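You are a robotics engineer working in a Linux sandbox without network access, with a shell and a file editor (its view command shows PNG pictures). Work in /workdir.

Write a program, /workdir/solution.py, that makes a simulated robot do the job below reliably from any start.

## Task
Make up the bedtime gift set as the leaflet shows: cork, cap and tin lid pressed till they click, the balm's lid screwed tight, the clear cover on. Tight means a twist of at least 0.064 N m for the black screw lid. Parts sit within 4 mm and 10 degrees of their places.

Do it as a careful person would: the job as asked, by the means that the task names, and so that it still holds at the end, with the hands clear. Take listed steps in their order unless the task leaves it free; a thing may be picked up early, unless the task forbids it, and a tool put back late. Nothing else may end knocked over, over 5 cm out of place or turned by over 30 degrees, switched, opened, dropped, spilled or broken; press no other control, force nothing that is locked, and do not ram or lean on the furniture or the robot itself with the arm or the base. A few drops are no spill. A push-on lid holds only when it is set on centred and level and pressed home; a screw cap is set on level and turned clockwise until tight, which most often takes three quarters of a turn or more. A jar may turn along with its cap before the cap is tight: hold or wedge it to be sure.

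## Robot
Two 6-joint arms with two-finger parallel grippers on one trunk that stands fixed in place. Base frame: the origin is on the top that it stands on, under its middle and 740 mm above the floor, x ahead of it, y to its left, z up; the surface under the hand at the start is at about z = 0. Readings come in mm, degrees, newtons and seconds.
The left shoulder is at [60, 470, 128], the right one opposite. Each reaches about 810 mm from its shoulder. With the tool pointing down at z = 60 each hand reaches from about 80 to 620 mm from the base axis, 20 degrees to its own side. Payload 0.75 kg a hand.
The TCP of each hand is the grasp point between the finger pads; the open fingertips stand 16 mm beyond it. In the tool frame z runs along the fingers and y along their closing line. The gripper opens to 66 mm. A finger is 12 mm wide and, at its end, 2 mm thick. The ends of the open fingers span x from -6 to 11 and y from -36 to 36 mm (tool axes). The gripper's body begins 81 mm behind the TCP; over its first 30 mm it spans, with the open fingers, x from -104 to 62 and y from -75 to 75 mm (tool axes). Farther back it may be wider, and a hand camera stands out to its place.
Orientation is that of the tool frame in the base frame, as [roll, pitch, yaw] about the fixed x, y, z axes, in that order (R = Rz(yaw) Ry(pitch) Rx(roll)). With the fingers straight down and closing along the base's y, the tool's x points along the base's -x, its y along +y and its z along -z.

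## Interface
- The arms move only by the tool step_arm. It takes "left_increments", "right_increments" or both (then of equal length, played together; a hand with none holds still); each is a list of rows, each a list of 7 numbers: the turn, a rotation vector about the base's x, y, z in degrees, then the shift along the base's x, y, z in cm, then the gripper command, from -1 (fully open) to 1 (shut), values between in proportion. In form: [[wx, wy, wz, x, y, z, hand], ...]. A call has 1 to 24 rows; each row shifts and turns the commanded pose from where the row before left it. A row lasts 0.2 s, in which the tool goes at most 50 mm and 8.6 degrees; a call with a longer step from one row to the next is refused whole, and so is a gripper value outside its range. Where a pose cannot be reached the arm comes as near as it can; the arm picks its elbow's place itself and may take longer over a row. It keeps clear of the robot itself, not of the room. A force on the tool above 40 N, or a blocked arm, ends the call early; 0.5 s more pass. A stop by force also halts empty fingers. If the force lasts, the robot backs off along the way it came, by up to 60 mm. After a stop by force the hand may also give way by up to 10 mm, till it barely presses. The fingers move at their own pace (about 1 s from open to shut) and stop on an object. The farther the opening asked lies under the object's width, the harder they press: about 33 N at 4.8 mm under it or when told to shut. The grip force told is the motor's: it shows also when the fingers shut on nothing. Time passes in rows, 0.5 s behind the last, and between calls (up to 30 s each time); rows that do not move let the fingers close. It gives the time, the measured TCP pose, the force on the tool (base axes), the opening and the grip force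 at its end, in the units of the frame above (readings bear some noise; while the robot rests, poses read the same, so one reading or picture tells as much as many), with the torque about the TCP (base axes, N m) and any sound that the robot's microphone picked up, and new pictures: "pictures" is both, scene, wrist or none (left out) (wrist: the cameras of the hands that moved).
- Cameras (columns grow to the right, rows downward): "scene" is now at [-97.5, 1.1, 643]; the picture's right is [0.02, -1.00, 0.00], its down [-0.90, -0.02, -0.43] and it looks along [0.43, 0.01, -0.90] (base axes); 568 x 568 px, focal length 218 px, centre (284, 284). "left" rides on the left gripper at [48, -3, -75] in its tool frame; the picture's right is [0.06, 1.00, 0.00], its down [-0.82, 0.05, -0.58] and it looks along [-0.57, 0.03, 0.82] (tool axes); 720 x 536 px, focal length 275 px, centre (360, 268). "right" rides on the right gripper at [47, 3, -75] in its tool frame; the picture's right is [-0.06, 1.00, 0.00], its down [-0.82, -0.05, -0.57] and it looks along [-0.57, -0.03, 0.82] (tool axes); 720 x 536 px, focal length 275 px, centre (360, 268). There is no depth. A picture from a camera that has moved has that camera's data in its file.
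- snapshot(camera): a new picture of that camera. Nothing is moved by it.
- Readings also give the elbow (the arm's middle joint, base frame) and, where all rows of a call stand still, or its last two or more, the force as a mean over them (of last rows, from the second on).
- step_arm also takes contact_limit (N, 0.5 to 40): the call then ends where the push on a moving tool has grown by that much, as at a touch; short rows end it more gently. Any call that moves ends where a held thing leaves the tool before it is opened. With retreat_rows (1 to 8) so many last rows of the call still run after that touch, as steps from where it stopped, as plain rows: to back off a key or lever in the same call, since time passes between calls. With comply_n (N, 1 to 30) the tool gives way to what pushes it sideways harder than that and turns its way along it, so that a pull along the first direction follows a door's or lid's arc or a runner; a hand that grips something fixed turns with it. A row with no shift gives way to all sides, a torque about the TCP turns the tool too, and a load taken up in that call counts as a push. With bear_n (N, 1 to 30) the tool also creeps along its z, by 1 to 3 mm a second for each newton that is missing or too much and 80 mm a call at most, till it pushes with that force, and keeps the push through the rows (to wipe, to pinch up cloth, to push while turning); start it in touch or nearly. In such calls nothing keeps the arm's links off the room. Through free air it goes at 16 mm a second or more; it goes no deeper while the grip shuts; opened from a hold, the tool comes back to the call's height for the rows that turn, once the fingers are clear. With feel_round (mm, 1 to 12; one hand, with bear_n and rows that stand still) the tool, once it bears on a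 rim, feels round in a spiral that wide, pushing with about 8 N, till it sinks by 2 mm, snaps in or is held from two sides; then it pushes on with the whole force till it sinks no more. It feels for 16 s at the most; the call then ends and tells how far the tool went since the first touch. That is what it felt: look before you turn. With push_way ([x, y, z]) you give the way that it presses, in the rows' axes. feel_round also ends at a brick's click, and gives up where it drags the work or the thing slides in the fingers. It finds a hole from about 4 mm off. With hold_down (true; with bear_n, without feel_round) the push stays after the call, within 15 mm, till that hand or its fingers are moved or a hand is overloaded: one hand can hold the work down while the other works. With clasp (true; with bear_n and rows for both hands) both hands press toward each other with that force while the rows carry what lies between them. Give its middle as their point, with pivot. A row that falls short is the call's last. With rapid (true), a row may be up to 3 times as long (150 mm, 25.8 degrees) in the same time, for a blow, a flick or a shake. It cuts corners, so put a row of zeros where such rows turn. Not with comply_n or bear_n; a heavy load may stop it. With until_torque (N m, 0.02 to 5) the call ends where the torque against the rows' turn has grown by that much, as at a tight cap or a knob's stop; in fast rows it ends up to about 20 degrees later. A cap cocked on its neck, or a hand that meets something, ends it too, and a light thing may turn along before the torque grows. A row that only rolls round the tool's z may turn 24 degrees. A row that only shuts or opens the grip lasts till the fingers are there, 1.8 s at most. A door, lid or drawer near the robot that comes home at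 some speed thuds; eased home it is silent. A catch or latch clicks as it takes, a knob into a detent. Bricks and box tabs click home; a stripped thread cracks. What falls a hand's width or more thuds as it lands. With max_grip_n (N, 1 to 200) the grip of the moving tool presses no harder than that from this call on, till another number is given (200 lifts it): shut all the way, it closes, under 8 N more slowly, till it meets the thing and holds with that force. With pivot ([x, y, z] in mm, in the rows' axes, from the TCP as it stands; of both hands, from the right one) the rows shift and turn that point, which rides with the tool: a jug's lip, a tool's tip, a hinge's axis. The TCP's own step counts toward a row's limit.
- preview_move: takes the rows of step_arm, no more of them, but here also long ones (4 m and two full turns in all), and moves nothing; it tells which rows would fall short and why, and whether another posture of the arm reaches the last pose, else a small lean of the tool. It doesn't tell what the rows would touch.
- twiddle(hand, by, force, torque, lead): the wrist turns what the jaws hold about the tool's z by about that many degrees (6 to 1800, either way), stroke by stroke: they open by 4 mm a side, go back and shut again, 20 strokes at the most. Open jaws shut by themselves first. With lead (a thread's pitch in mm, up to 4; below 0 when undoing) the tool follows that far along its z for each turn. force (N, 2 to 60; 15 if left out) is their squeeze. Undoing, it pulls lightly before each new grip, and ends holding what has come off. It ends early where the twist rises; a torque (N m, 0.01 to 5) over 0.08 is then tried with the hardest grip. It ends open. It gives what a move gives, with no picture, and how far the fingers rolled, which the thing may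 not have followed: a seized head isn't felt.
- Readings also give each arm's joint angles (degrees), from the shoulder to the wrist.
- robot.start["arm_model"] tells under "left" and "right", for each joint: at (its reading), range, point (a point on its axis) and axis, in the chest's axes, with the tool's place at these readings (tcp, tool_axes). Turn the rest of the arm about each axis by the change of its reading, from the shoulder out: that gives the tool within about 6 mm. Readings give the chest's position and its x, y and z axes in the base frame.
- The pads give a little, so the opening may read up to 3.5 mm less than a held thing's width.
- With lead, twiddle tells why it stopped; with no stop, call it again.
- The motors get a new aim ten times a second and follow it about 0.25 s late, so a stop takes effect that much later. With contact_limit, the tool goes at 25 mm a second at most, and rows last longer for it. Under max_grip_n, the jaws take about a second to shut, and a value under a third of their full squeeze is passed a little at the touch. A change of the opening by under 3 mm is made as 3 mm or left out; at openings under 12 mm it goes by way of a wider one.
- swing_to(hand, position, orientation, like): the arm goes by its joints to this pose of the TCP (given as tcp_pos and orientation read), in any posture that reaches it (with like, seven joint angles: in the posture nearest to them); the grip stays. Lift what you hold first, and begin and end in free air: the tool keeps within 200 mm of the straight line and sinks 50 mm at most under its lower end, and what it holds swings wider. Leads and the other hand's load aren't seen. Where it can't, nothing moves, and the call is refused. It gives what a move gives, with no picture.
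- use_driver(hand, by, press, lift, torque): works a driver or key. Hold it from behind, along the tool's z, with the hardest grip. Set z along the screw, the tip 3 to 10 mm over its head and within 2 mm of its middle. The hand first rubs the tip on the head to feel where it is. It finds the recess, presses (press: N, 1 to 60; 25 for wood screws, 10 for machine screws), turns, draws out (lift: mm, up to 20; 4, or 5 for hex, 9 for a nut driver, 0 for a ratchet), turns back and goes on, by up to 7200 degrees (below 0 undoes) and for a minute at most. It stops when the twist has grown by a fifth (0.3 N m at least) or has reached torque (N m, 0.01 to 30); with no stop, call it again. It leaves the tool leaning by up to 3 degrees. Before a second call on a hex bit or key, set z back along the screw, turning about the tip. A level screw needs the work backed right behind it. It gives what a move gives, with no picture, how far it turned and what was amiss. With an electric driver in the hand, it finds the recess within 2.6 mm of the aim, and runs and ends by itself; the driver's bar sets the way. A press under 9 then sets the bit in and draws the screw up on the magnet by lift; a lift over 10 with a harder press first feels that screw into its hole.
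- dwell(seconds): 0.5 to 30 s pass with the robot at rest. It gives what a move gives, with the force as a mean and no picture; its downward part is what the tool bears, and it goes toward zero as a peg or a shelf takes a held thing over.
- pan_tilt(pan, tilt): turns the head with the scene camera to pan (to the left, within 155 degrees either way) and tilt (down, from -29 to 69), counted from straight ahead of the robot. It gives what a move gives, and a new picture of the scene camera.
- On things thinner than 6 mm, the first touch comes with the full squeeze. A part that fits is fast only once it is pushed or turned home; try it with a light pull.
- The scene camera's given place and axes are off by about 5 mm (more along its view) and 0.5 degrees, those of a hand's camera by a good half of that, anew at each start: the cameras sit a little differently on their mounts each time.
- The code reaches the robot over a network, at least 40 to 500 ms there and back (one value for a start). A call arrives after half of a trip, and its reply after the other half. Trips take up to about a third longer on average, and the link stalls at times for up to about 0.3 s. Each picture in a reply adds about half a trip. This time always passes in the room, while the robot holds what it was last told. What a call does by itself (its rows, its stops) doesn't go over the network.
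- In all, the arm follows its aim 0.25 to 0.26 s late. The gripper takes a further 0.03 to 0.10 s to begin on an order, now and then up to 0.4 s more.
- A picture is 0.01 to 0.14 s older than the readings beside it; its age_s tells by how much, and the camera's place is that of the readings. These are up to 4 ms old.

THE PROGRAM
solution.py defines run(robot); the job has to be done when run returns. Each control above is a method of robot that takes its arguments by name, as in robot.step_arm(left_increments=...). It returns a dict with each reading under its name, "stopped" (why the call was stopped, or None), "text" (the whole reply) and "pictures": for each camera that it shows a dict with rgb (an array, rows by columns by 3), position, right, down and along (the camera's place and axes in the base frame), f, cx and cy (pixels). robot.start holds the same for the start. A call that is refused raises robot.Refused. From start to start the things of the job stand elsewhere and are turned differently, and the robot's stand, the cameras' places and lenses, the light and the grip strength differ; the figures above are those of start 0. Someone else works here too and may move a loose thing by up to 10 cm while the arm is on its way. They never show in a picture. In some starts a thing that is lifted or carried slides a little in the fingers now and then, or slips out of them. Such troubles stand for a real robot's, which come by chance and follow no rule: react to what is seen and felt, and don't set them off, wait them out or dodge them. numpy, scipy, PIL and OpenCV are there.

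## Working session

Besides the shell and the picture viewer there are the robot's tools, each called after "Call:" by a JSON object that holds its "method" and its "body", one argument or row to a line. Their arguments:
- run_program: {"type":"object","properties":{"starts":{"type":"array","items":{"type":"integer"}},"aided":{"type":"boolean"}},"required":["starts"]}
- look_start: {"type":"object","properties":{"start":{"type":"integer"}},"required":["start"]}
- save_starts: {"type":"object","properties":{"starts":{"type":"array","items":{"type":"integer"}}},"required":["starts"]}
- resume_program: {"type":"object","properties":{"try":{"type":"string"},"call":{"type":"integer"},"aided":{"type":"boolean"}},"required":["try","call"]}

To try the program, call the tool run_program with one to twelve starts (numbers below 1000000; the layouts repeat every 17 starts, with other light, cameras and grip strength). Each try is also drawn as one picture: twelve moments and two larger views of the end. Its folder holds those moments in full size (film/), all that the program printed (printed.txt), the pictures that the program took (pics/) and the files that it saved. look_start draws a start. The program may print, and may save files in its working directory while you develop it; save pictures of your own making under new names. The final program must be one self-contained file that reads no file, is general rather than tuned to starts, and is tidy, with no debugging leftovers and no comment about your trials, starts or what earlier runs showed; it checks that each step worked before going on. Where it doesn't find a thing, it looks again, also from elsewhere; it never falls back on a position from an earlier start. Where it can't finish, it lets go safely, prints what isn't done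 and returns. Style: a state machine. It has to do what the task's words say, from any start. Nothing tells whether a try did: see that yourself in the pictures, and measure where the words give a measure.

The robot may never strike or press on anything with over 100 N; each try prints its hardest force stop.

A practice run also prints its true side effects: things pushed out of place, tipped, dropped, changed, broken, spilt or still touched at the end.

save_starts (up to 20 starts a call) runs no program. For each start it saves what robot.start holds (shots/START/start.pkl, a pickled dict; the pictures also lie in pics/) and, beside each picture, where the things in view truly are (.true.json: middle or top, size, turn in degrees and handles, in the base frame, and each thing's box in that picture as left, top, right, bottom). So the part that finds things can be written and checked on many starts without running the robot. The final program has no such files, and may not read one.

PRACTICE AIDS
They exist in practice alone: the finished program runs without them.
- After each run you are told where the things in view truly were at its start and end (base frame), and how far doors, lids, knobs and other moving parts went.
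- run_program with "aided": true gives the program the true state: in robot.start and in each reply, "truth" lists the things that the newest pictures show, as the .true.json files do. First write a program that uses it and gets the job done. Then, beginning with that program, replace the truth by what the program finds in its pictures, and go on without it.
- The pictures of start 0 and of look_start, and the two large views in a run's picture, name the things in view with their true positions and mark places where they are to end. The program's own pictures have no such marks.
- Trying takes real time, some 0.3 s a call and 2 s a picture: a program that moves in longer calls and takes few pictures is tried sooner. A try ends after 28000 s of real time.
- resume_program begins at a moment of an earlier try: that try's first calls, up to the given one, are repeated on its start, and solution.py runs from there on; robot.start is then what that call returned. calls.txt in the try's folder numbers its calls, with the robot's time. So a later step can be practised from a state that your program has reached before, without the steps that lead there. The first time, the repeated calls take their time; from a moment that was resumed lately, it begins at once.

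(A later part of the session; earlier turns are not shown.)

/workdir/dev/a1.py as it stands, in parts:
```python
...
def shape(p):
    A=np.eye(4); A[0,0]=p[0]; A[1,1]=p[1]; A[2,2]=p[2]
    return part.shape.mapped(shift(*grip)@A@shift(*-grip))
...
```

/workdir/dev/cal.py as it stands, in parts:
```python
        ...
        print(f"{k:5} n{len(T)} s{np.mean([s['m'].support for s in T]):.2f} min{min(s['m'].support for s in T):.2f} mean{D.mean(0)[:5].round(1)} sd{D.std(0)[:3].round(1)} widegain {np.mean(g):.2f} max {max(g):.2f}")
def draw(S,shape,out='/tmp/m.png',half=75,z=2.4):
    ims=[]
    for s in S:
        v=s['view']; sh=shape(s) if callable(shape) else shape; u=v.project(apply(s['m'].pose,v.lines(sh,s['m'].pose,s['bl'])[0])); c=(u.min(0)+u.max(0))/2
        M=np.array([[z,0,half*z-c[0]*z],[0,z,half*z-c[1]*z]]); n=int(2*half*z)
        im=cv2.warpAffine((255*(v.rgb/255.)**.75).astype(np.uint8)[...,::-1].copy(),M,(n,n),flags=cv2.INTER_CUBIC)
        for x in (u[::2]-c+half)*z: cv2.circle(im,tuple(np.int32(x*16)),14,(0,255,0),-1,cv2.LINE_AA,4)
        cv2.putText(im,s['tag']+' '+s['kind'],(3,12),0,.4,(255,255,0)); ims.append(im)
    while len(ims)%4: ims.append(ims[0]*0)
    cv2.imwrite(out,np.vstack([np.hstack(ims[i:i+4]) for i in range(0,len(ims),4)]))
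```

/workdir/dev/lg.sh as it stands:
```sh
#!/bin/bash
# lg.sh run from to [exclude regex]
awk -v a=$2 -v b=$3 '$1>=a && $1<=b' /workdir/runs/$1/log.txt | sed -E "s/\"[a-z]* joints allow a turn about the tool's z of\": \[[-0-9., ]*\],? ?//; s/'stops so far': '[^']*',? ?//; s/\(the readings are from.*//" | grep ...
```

Call:
{"method": "run_program", "body": {
  "starts": [3,4,6,7,9,11,12,14],
  "aided": true
}}

```text
start 3: the program ran to its end; ended at 2184 s after 444 calls; force stops 0; side effects: none; picture: runs/016_start3/film.png
truly, at the start (base frame, mm): purple gift box base middle [294.0, -63.0, 17.0], turned -69.0 degrees; pink foam insert middle [201.0, 244.0, 22.0], turned -87.0 degrees; bath salts jar middle [429.0, -433.0, 44.0], turned -87.0 degrees; pillow mist bottle middle [425.0, -348.0, 57.0], turned -87.0 degrees; travel candle tin middle [417.0, -269.0, 36.0], turned -87.0 degrees; purple roll-on oil middle [294.0, -444.0, 47.0], turned -87.0 degrees; green roll-on oil middle [351.0, -262.0, 47.0], turned -87.0 degrees; square balm jar middle [359.0, -391.0, 35.0], turned -79.0 degrees; teal tea caddy middle [354.0, -325.0, 42.0], turned -93.0 degrees; clear gift cover middle [369.0, 254.0, 73.0], turned -87.0 degrees; cork stopper middle [229.0, -442.0, 22.0], turned 93.0 degrees; white spray cap middle [224.0, -327.0, 25.0], turned 93.0 degrees; copper tin lid middle [286.0, -270.0, 18.0], turned 93.0 degrees; black screw lid middle [286.0, -370.0, 19.0], turned 93.0 degrees; gift goods board middle [325.0, -353.0, 6.0], turned -87.0 degrees; gift packaging board middle [289.0, 249.0, 6.0], turned -87.0 degrees
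truly, at the end (base frame, mm): purple gift box base middle [292.0, -67.0, 17.0], turned -70.0 degrees; pink foam insert middle [291.0, -67.0, 16.0], turned -71.0 degrees; bath salts jar middle [298.0, 5.0, 38.0], turned -70.0 degrees; pillow mist bottle middle [323.0, -54.0, 51.0], turned -70.0 degrees; travel candle tin middle [341.0, -116.0, 30.0], turned -70.0 degrees; purple roll-on oil middle [230.0, -7.0, 41.0], turned -70.0 degrees; green roll-on oil middle [245.0, -47.0, 41.0], turned -70.0 degrees; square balm jar middle [264.0, -97.0, 29.0], turned -73.0 degrees; teal tea caddy middle [283.0, -148.0, 36.0], turned -70.0 degrees; clear gift cover middle [293.0, -68.0, 67.0], turned -70.0 degrees; cork stopper middle [298.0, 5.0, 73.0], turned 113.0 degrees; white spray cap middle [323.0, -54.0, 88.0], turned 119.0 degrees; copper tin lid middle [341.0, -116.0, 52.0], turned 65.0 degrees; black screw lid middle [264.0, -97.0, 49.0], turned -27.0 degrees; gift goods board middle [325.0, -353.0, 6.0], turned -87.0 degrees; gift packaging board middle [289.0, 249.0, 6.0], turned -87.0 degrees
insert: the cover does not go into its place
inspect: the cover does not sit in its place
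approach: the cover is not to be seen
approach: the cover is not to be seen
Not done: cover

start 4: the program ran to its end; ended at 827 s after 264 calls; force stops 2, the hardest at 40 N; side effects: none; picture: runs/016_start4/film.png
truly, at the start (base frame, mm): purple gift box base middle [317.0, 28.0, 17.0], turned -95.0 degrees; pink foam insert middle [275.0, 328.0, 22.0], turned -92.0 degrees; bath salts jar middle [431.0, -456.0, 44.0], turned -95.0 degrees; pillow mist bottle middle [438.0, -371.0, 57.0], turned -95.0 degrees; travel candle tin middle [439.0, -291.0, 36.0], turned -95.0 degrees; purple roll-on oil middle [296.0, -449.0, 47.0], turned -95.0 degrees; green roll-on oil middle [376.0, -276.0, 47.0], turned -95.0 degrees; square balm jar middle [367.0, -405.0, 35.0], turned -87.0 degrees; teal tea caddy middle [370.0, -338.0, 42.0], turned -100.0 degrees; clear gift cover middle [443.0, 323.0, 73.0], turned -92.0 degrees; cork stopper middle [231.0, -439.0, 22.0], turned 85.0 degrees; white spray cap middle [241.0, -324.0, 25.0], turned 85.0 degrees; copper tin lid middle [310.0, -275.0, 18.0], turned 85.0 degrees; black screw lid middle [297.0, -374.0, 19.0], turned 85.0 degrees; gift set leaflet middle [600.0, -30.0, 133.0], turned -90.0 degrees; gift goods board middle [338.0, -363.0, 6.0], turned -95.0 degrees
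truly, at the end (base frame, mm): purple gift box base middle [314.0, 28.0, 17.0], turned -96.0 degrees; pink foam insert middle [315.0, 28.0, 16.0], turned -96.0 degrees; bath salts jar middle [354.0, 90.0, 38.0], turned -97.0 degrees; pillow mist bottle middle [350.0, 27.0, 51.0], turned -97.0 degrees; travel candle tin middle [338.0, -38.0, 30.0], turned -99.0 degrees; purple roll-on oil middle [296.0, -449.0, 47.0], turned -95.0 degrees; green roll-on oil middle [376.0, -276.0, 47.0], turned -95.0 degrees; square balm jar middle [367.0, -405.0, 35.0], turned -87.0 degrees; teal tea caddy middle [370.0, -338.0, 42.0], turned -100.0 degrees; clear gift cover middle [443.0, 323.0, 73.0], turned -92.0 degrees; cork stopper middle [353.0, 88.0, 78.0], turned -134.0 degrees; white spray cap middle [350.0, 27.0, 88.0], turned 93.0 degrees; copper tin lid middle [338.0, -38.0, 52.0], turned 143.0 degrees; black screw lid middle [297.0, -374.0, 19.0], turned 85.0 degrees; gift goods board middle [338.0, -363.0, 6.0], turned -95.0 degrees; gift packaging board middle [363.0, 325.0, 6.0], turned -92.0 degrees
press: the spray cap has not clicked
press: the spray cap has not clicked
press: the spray cap has not clicked
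inspect: the cork does not sit in its place
approach: no grip on the cork leaves room for the hand
approach: the cork is not to be seen
approach: the cork is not to be seen
Not done: cork, balm jar, tea caddy, screw lid, green roll-on, purple roll-on, cover

start 6: the program ran to its end; ended at 910 s after 330 calls; force stops 0; side effects: none; picture: runs/016_start6/film.png
truly, at the start (base frame, mm): purple gift box base middle [305.0, -43.0, 17.0], turned -96.0 degrees; pink foam insert middle [223.0, 301.0, 22.0], turned -99.0 degrees; bath salts jar middle [445.0, -455.0, 44.0], turned -86.0 degrees; pillow mist bottle middle [439.0, -370.0, 57.0], turned -86.0 degrees; travel candle tin middle [429.0, -290.0, 36.0], turned -86.0 degrees; purple roll-on oil middle [311.0, -469.0, 47.0], turned -86.0 degrees; green roll-on oil middle [363.0, -285.0, 47.0], turned -86.0 degrees; square balm jar middle [374.0, -414.0, 35.0], turned -78.0 degrees; teal tea caddy middle [368.0, -347.0, 42.0], turned -92.0 degrees; clear gift cover middle [389.0, 275.0, 73.0], turned -99.0 degrees; cork stopper middle [246.0, -468.0, 22.0], turned 94.0 degrees; white spray cap middle [238.0, -353.0, 25.0], turned 94.0 degrees; copper tin lid middle [299.0, -294.0, 18.0], turned 94.0 degrees; black screw lid middle [301.0, -394.0, 19.0], turned 94.0 degrees; gift goods board middle [340.0, -376.0, 6.0], turned -86.0 degrees; gift set leaflet middle [600.0, -30.0, 133.0], turned -90.0 degrees
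truly, at the end (base frame, mm): purple gift box base middle [302.0, -46.0, 17.0], turned -96.0 degrees; pink foam insert middle [302.0, -46.0, 16.0], turned -97.0 degrees; bath salts jar middle [341.0, 16.0, 38.0], turned -96.0 degrees; pillow mist bottle middle [337.0, -48.0, 51.0], turned -96.0 degrees; travel candle tin middle [326.0, -112.0, 30.0], turned -96.0 degrees; purple roll-on oil middle [275.0, 34.0, 41.0], turned -94.0 degrees; green roll-on oil middle [270.0, -9.0, 41.0], turned -97.0 degrees; square balm jar middle [265.0, -61.0, 29.0], turned -99.0 degrees; teal tea caddy middle [260.0, -114.0, 36.0], turned -96.0 degrees; clear gift cover middle [304.0, -47.0, 67.0], turned -96.0 degrees; cork stopper middle [341.0, 16.0, 73.0], turned 143.0 degrees; white spray cap middle [337.0, -48.0, 88.0], turned 114.0 degrees; copper tin lid middle [326.0, -112.0, 52.0], turned 132.0 degrees; black screw lid middle [265.0, -61.0, 49.0], turned -30.0 degrees; gift goods board middle [340.0, -376.0, 6.0], turned -86.0 degrees; gift packaging board middle [310.0, 287.0, 6.0], turned -99.0 degrees
The gift set is made up.

start 7: the program ran to its end; ended at 306 s after 48 calls; force stops 0; side effects: none; picture: runs/016_start7/film.png
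truly, at the start (base frame, mm): purple gift box base middle [261.0, -52.0, 17.0], turned -73.0 degrees; pink foam insert middle [208.0, 261.0, 22.0], turned -85.0 degrees; bath salts jar middle [418.0, -460.0, 44.0], turned -91.0 degrees; pillow mist bottle middle [419.0, -375.0, 57.0], turned -91.0 degrees; travel candle tin middle [416.0, -295.0, 36.0], turned -91.0 degrees; purple roll-on oil middle [283.0, -464.0, 47.0], turned -91.0 degrees; green roll-on oil middle [351.0, -284.0, 47.0], turned -91.0 degrees; square balm jar middle [351.0, -414.0, 35.0], turned -83.0 degrees; teal tea caddy middle [350.0, -347.0, 42.0], turned -96.0 degrees; clear gift cover middle [375.0, 275.0, 73.0], turned -85.0 degrees; cork stopper middle [218.0, -458.0, 22.0], turned 89.0 degrees; white spray cap middle [220.0, -343.0, 25.0], turned 89.0 degrees; copper tin lid middle [286.0, -289.0, 18.0], turned 89.0 degrees; black screw lid middle [279.0, -388.0, 19.0], turned 89.0 degrees; gift packaging board middle [295.0, 268.0, 6.0], turned -85.0 degrees; gift goods board middle [319.0, -374.0, 6.0], turned -91.0 degrees
truly, at the end (base frame, mm): purple gift box base middle [261.0, -52.0, 17.0], turned -73.0 degrees; pink foam insert middle [208.0, 261.0, 22.0], turned -85.0 degrees; bath salts jar middle [418.0, -460.0, 44.0], turned -91.0 degrees; pillow mist bottle middle [419.0, -375.0, 57.0], turned -91.0 degrees; travel candle tin middle [416.0, -295.0, 36.0], turned -91.0 degrees; purple roll-on oil middle [283.0, -464.0, 47.0], turned -91.0 degrees; green roll-on oil middle [351.0, -284.0, 47.0], turned -91.0 degrees; square balm jar middle [351.0, -414.0, 35.0], turned -83.0 degrees; teal tea caddy middle [350.0, -347.0, 42.0], turned -96.0 degrees; clear gift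 cover middle [375.0, 275.0, 73.0], turned -85.0 degrees; cork stopper middle [218.0, -458.0, 22.0], turned 89.0 degrees; white spray cap middle [220.0, -343.0, 25.0], turned 89.0 degrees; copper tin lid middle [286.0, -289.0, 18.0], turned 89.0 degrees; black screw lid middle [279.0, -388.0, 19.0], turned 89.0 degrees; gift goods board middle [319.0, -374.0, 6.0], turned -91.0 degrees; gift packaging board middle [295.0, 268.0, 6.0], turned -85.0 degrees
approach: no grip on the foam leaves room for the hand
approach: no grip on the foam leaves room for the hand
approach: no grip on the foam leaves room for the hand
approach: no grip on the foam leaves room for the hand
approach: no grip on the foam leaves room for the hand
approach: no grip on the foam leaves room for the hand
approach: no grip on the foam leaves room for the hand
Not done: foam, salts jar, mist bottle, candle tin, tin lid, spray cap, cork, balm jar, tea caddy, screw lid, green roll-on, purple roll-on, cover

start 9: the program ran to its end; ended at 1897 s after 391 calls; force stops 0; side effects: none; picture: runs/016_start9/film.png
truly, at the start (base frame, mm): purple gift box base middle [256.0, -53.0, 17.0], turned -95.0 degrees; pink foam insert middle [208.0, 228.0, 22.0], turned -92.0 degrees; bath salts jar middle [429.0, -426.0, 44.0], turned -87.0 degrees; pillow mist bottle middle [425.0, -341.0, 57.0], turned -87.0 degrees; travel candle tin middle [416.0, -262.0, 36.0], turned -87.0 degrees; purple roll-on oil middle [294.0, -438.0, 47.0], turned -87.0 degrees; green roll-on oil middle [351.0, -255.0, 47.0], turned -87.0 degrees; square balm jar middle [359.0, -385.0, 35.0], turned -79.0 degrees; teal tea caddy middle [354.0, -318.0, 42.0], turned -93.0 degrees; clear gift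 cover middle [375.0, 222.0, 73.0], turned -92.0 degrees; cork stopper middle [229.0, -436.0, 22.0], turned 93.0 degrees; white spray cap middle [224.0, -321.0, 25.0], turned 93.0 degrees; copper tin lid middle [286.0, -263.0, 18.0], turned 93.0 degrees; black screw lid middle [286.0, -363.0, 19.0], turned 93.0 degrees; gift goods board middle [325.0, -346.0, 6.0], turned -87.0 degrees; gift packaging board middle [295.0, 225.0, 6.0], turned -92.0 degrees
truly, at the end (base frame, mm): purple gift box base middle [257.0, -54.0, 17.0], turned -96.0 degrees; pink foam insert middle [258.0, -53.0, 16.0], turned -96.0 degrees; bath salts jar middle [295.0, 9.0, 38.0], turned -96.0 degrees; pillow mist bottle middle [292.0, -55.0, 51.0], turned -96.0 degrees; travel candle tin middle [281.0, -118.0, 30.0], turned -97.0 degrees; purple roll-on oil middle [229.0, 27.0, 41.0], turned -96.0 degrees; green roll-on oil middle [225.0, -17.0, 41.0], turned -96.0 degrees; square balm jar middle [221.0, -68.0, 29.0], turned -96.0 degrees; teal tea caddy middle [215.0, -121.0, 36.0], turned -96.0 degrees; clear gift cover middle [259.0, -54.0, 67.0], turned -96.0 degrees; cork stopper middle [295.0, 9.0, 73.0], turned 169.0 degrees; white spray cap middle [292.0, -55.0, 88.0], turned 99.0 degrees; copper tin lid middle [281.0, -118.0, 52.0], turned 101.0 degrees; black screw lid middle [221.0, -68.0, 49.0], turned -21.0 degrees; gift goods board middle [325.0, -346.0, 6.0], turned -87.0 degrees; gift packaging board middle [295.0, 225.0, 6.0], turned -92.0 degrees
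inspect: the cover does not sit in its place
approach: the cover is not to be seen
approach: the cover is not to be seen
Not done: cover

start 11: the program ran to its end; ended at 1816 s after 439 calls; force stops 0; side effects: none; picture: runs/016_start11/film.png
truly, at the start (base frame, mm): purple gift box base middle [280.0, -47.0, 17.0], turned -87.0 degrees; pink foam insert middle [220.0, 267.0, 22.0], turned -94.0 degrees; bath salts jar middle [427.0, -431.0, 44.0], turned -91.0 degrees; pillow mist bottle middle [428.0, -346.0, 57.0], turned -91.0 degrees; travel candle tin middle [424.0, -265.0, 36.0], turned -91.0 degrees; purple roll-on oil middle [292.0, -434.0, 47.0], turned -91.0 degrees; green roll-on oil middle [359.0, -255.0, 47.0], turned -91.0 degrees; square balm jar middle [359.0, -385.0, 35.0], turned -83.0 degrees; teal tea caddy middle [358.0, -318.0, 42.0], turned -96.0 degrees; clear gift cover middle [388.0, 256.0, 73.0], turned -94.0 degrees; cork stopper middle [227.0, -428.0, 22.0], turned 89.0 degrees; white spray cap middle [228.0, -313.0, 25.0], turned 89.0 degrees; copper tin lid middle [294.0, -259.0, 18.0], turned 89.0 degrees; black screw lid middle [287.0, -359.0, 19.0], turned 89.0 degrees; gift goods board middle [328.0, -344.0, 6.0], turned -91.0 degrees; gift set leaflet middle [600.0, -30.0, 133.0], turned -90.0 degrees
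truly, at the end (base frame, mm): purple gift box base middle [276.0, -56.0, 17.0], turned -92.0 degrees; pink foam insert middle [276.0, -56.0, 16.0], turned -92.0 degrees; bath salts jar middle [310.0, 8.0, 38.0], turned -91.0 degrees; pillow mist bottle middle [310.0, -55.0, 51.0], turned -92.0 degrees; travel candle tin middle [304.0, -120.0, 30.0], turned -91.0 degrees; purple roll-on oil middle [242.0, 22.0, 41.0], turned -93.0 degrees; green roll-on oil middle [241.0, -21.0, 41.0], turned -92.0 degrees; square balm jar middle [239.0, -73.0, 29.0], turned -92.0 degrees; teal tea caddy middle [238.0, -127.0, 36.0], turned -92.0 degrees; clear gift cover middle [275.0, -55.0, 67.0], turned -92.0 degrees; cork stopper middle [310.0, 8.0, 73.0], turned -120.0 degrees; white spray cap middle [310.0, -55.0, 88.0], turned 102.0 degrees; copper tin lid middle [304.0, -120.0, 52.0], turned 179.0 degrees; black screw lid middle [239.0, -73.0, 49.0], turned -77.0 degrees; gift goods board middle [328.0, -344.0, 6.0], turned -91.0 degrees; gift packaging board middle [308.0, 261.0, 6.0], turned -94.0 degrees
inspect: the cover does not sit in its place
approach: the cover is not to be seen
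approach: the cover is not to be seen
Not done: cover

start 12: the program ran to its end; ended at 1244 s after 489 calls; force stops 0; side effects: none; picture: runs/016_start12/film.png
truly, at the start (base frame, mm): purple gift box base middle [309.0, -12.0, 17.0], turned -95.0 degrees; pink foam insert middle [250.0, 333.0, 22.0], turned -87.0 degrees; bath salts jar middle [420.0, -448.0, 44.0], turned -94.0 degrees; pillow mist bottle middle [427.0, -363.0, 57.0], turned -94.0 degrees; travel candle tin middle [428.0, -283.0, 36.0], turned -94.0 degrees; purple roll-on oil middle [285.0, -442.0, 47.0], turned -94.0 degrees; green roll-on oil middle [364.0, -268.0, 47.0], turned -94.0 degrees; square balm jar middle [356.0, -397.0, 35.0], turned -86.0 degrees; teal tea caddy middle [359.0, -330.0, 42.0], turned -100.0 degrees; clear gift cover middle [417.0, 341.0, 73.0], turned -87.0 degrees; cork stopper middle [221.0, -432.0, 22.0], turned 86.0 degrees; white spray cap middle [230.0, -317.0, 25.0], turned 86.0 degrees; copper tin lid middle [299.0, -268.0, 18.0], turned 86.0 degrees; black screw lid middle [286.0, -367.0, 19.0], turned 86.0 degrees; gift set leaflet middle [600.0, -30.0, 133.0], turned -90.0 degrees; gift goods board middle [327.0, -355.0, 6.0], turned -94.0 degrees
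truly, at the end (base frame, mm): purple gift box base middle [308.0, -13.0, 17.0], turned -95.0 degrees; pink foam insert middle [307.0, -13.0, 16.0], turned -96.0 degrees; bath salts jar middle [345.0, 50.0, 38.0], turned -95.0 degrees; pillow mist bottle middle [341.0, -14.0, 51.0], turned -95.0 degrees; travel candle tin middle [332.0, -78.0, 30.0], turned -95.0 degrees; purple roll-on oil middle [278.0, 67.0, 41.0], turned -99.0 degrees; green roll-on oil middle [274.0, 23.0, 41.0], turned -95.0 degrees; square balm jar middle [270.0, -29.0, 29.0], turned -98.0 degrees; teal tea caddy middle [266.0, -82.0, 36.0], turned -95.0 degrees; clear gift cover middle [309.0, -14.0, 67.0], turned 85.0 degrees; cork stopper middle [345.0, 50.0, 73.0], turned -5.0 degrees; white spray cap middle [341.0, -14.0, 88.0], turned 101.0 degrees; copper tin lid middle [332.0, -78.0, 52.0], turned 178.0 degrees; black screw lid middle [270.0, -29.0, 49.0], turned -68.0 degrees; gift goods board middle [327.0, -355.0, 6.0], turned -94.0 degrees; gift packaging board middle [337.0, 337.0, 6.0], turned -87.0 degrees
insert: the cover does not go into its place
insert: the cover does not go into its place
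insert: the cover does not go into its place
The gift set is made up.

start 14: the program ran to its end; ended at 1120 s after 372 calls; force stops 0; side effects: none; picture: runs/016_start14/film.png
truly, at the start (base frame, mm): purple gift box base middle [259.0, -85.0, 17.0], turned -87.0 degrees; pink foam insert middle [219.0, 280.0, 22.0], turned -102.0 degrees; bath salts jar middle [416.0, -475.0, 44.0], turned -97.0 degrees; pillow mist bottle middle [427.0, -391.0, 57.0], turned -97.0 degrees; travel candle tin middle [432.0, -311.0, 36.0], turned -97.0 degrees; purple roll-on oil middle [282.0, -463.0, 47.0], turned -97.0 degrees; green roll-on oil middle [369.0, -293.0, 47.0], turned -97.0 degrees; square balm jar middle [355.0, -422.0, 35.0], turned -89.0 degrees; teal tea caddy middle [361.0, -355.0, 42.0], turned -103.0 degrees; clear gift cover middle [383.0, 245.0, 73.0], turned -102.0 degrees; cork stopper middle [218.0, -450.0, 22.0], turned 83.0 degrees; white spray cap middle [232.0, -336.0, 25.0], turned 83.0 degrees; copper tin lid middle [304.0, -289.0, 18.0], turned 83.0 degrees; black screw lid middle [286.0, -388.0, 19.0], turned 83.0 degrees; gift packaging board middle [305.0, 262.0, 6.0], turned -102.0 degrees; gift goods board middle [328.0, -378.0, 6.0], turned -97.0 degrees
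truly, at the end (base frame, mm): purple gift box base middle [253.0, -90.0, 17.0], turned -90.0 degrees; pink foam insert middle [254.0, -90.0, 16.0], turned -90.0 degrees; bath salts jar middle [284.0, -25.0, 38.0], turned -89.0 degrees; pillow mist bottle middle [289.0, -88.0, 51.0], turned -91.0 degrees; travel candle tin middle [285.0, -153.0, 30.0], turned -91.0 degrees; purple roll-on oil middle [217.0, -13.0, 41.0], turned -90.0 degrees; green roll-on oil middle [217.0, -56.0, 41.0], turned -90.0 degrees; square balm jar middle [218.0, -108.0, 29.0], turned -90.0 degrees; teal tea caddy middle [219.0, -163.0, 36.0], turned -90.0 degrees; clear gift cover middle [252.0, -91.0, 67.0], turned -90.0 degrees; cork stopper middle [284.0, -25.0, 73.0], turned 139.0 degrees; white spray cap middle [289.0, -88.0, 88.0], turned 100.0 degrees; copper tin lid middle [285.0, -153.0, 52.0], turned 113.0 degrees; black screw lid middle [218.0, -108.0, 49.0], turned -75.0 degrees; gift goods board middle [328.0, -378.0, 6.0], turned -97.0 degrees; gift packaging board middle [305.0, 262.0, 6.0], turned -102.0 degrees
The gift set is made up.
```

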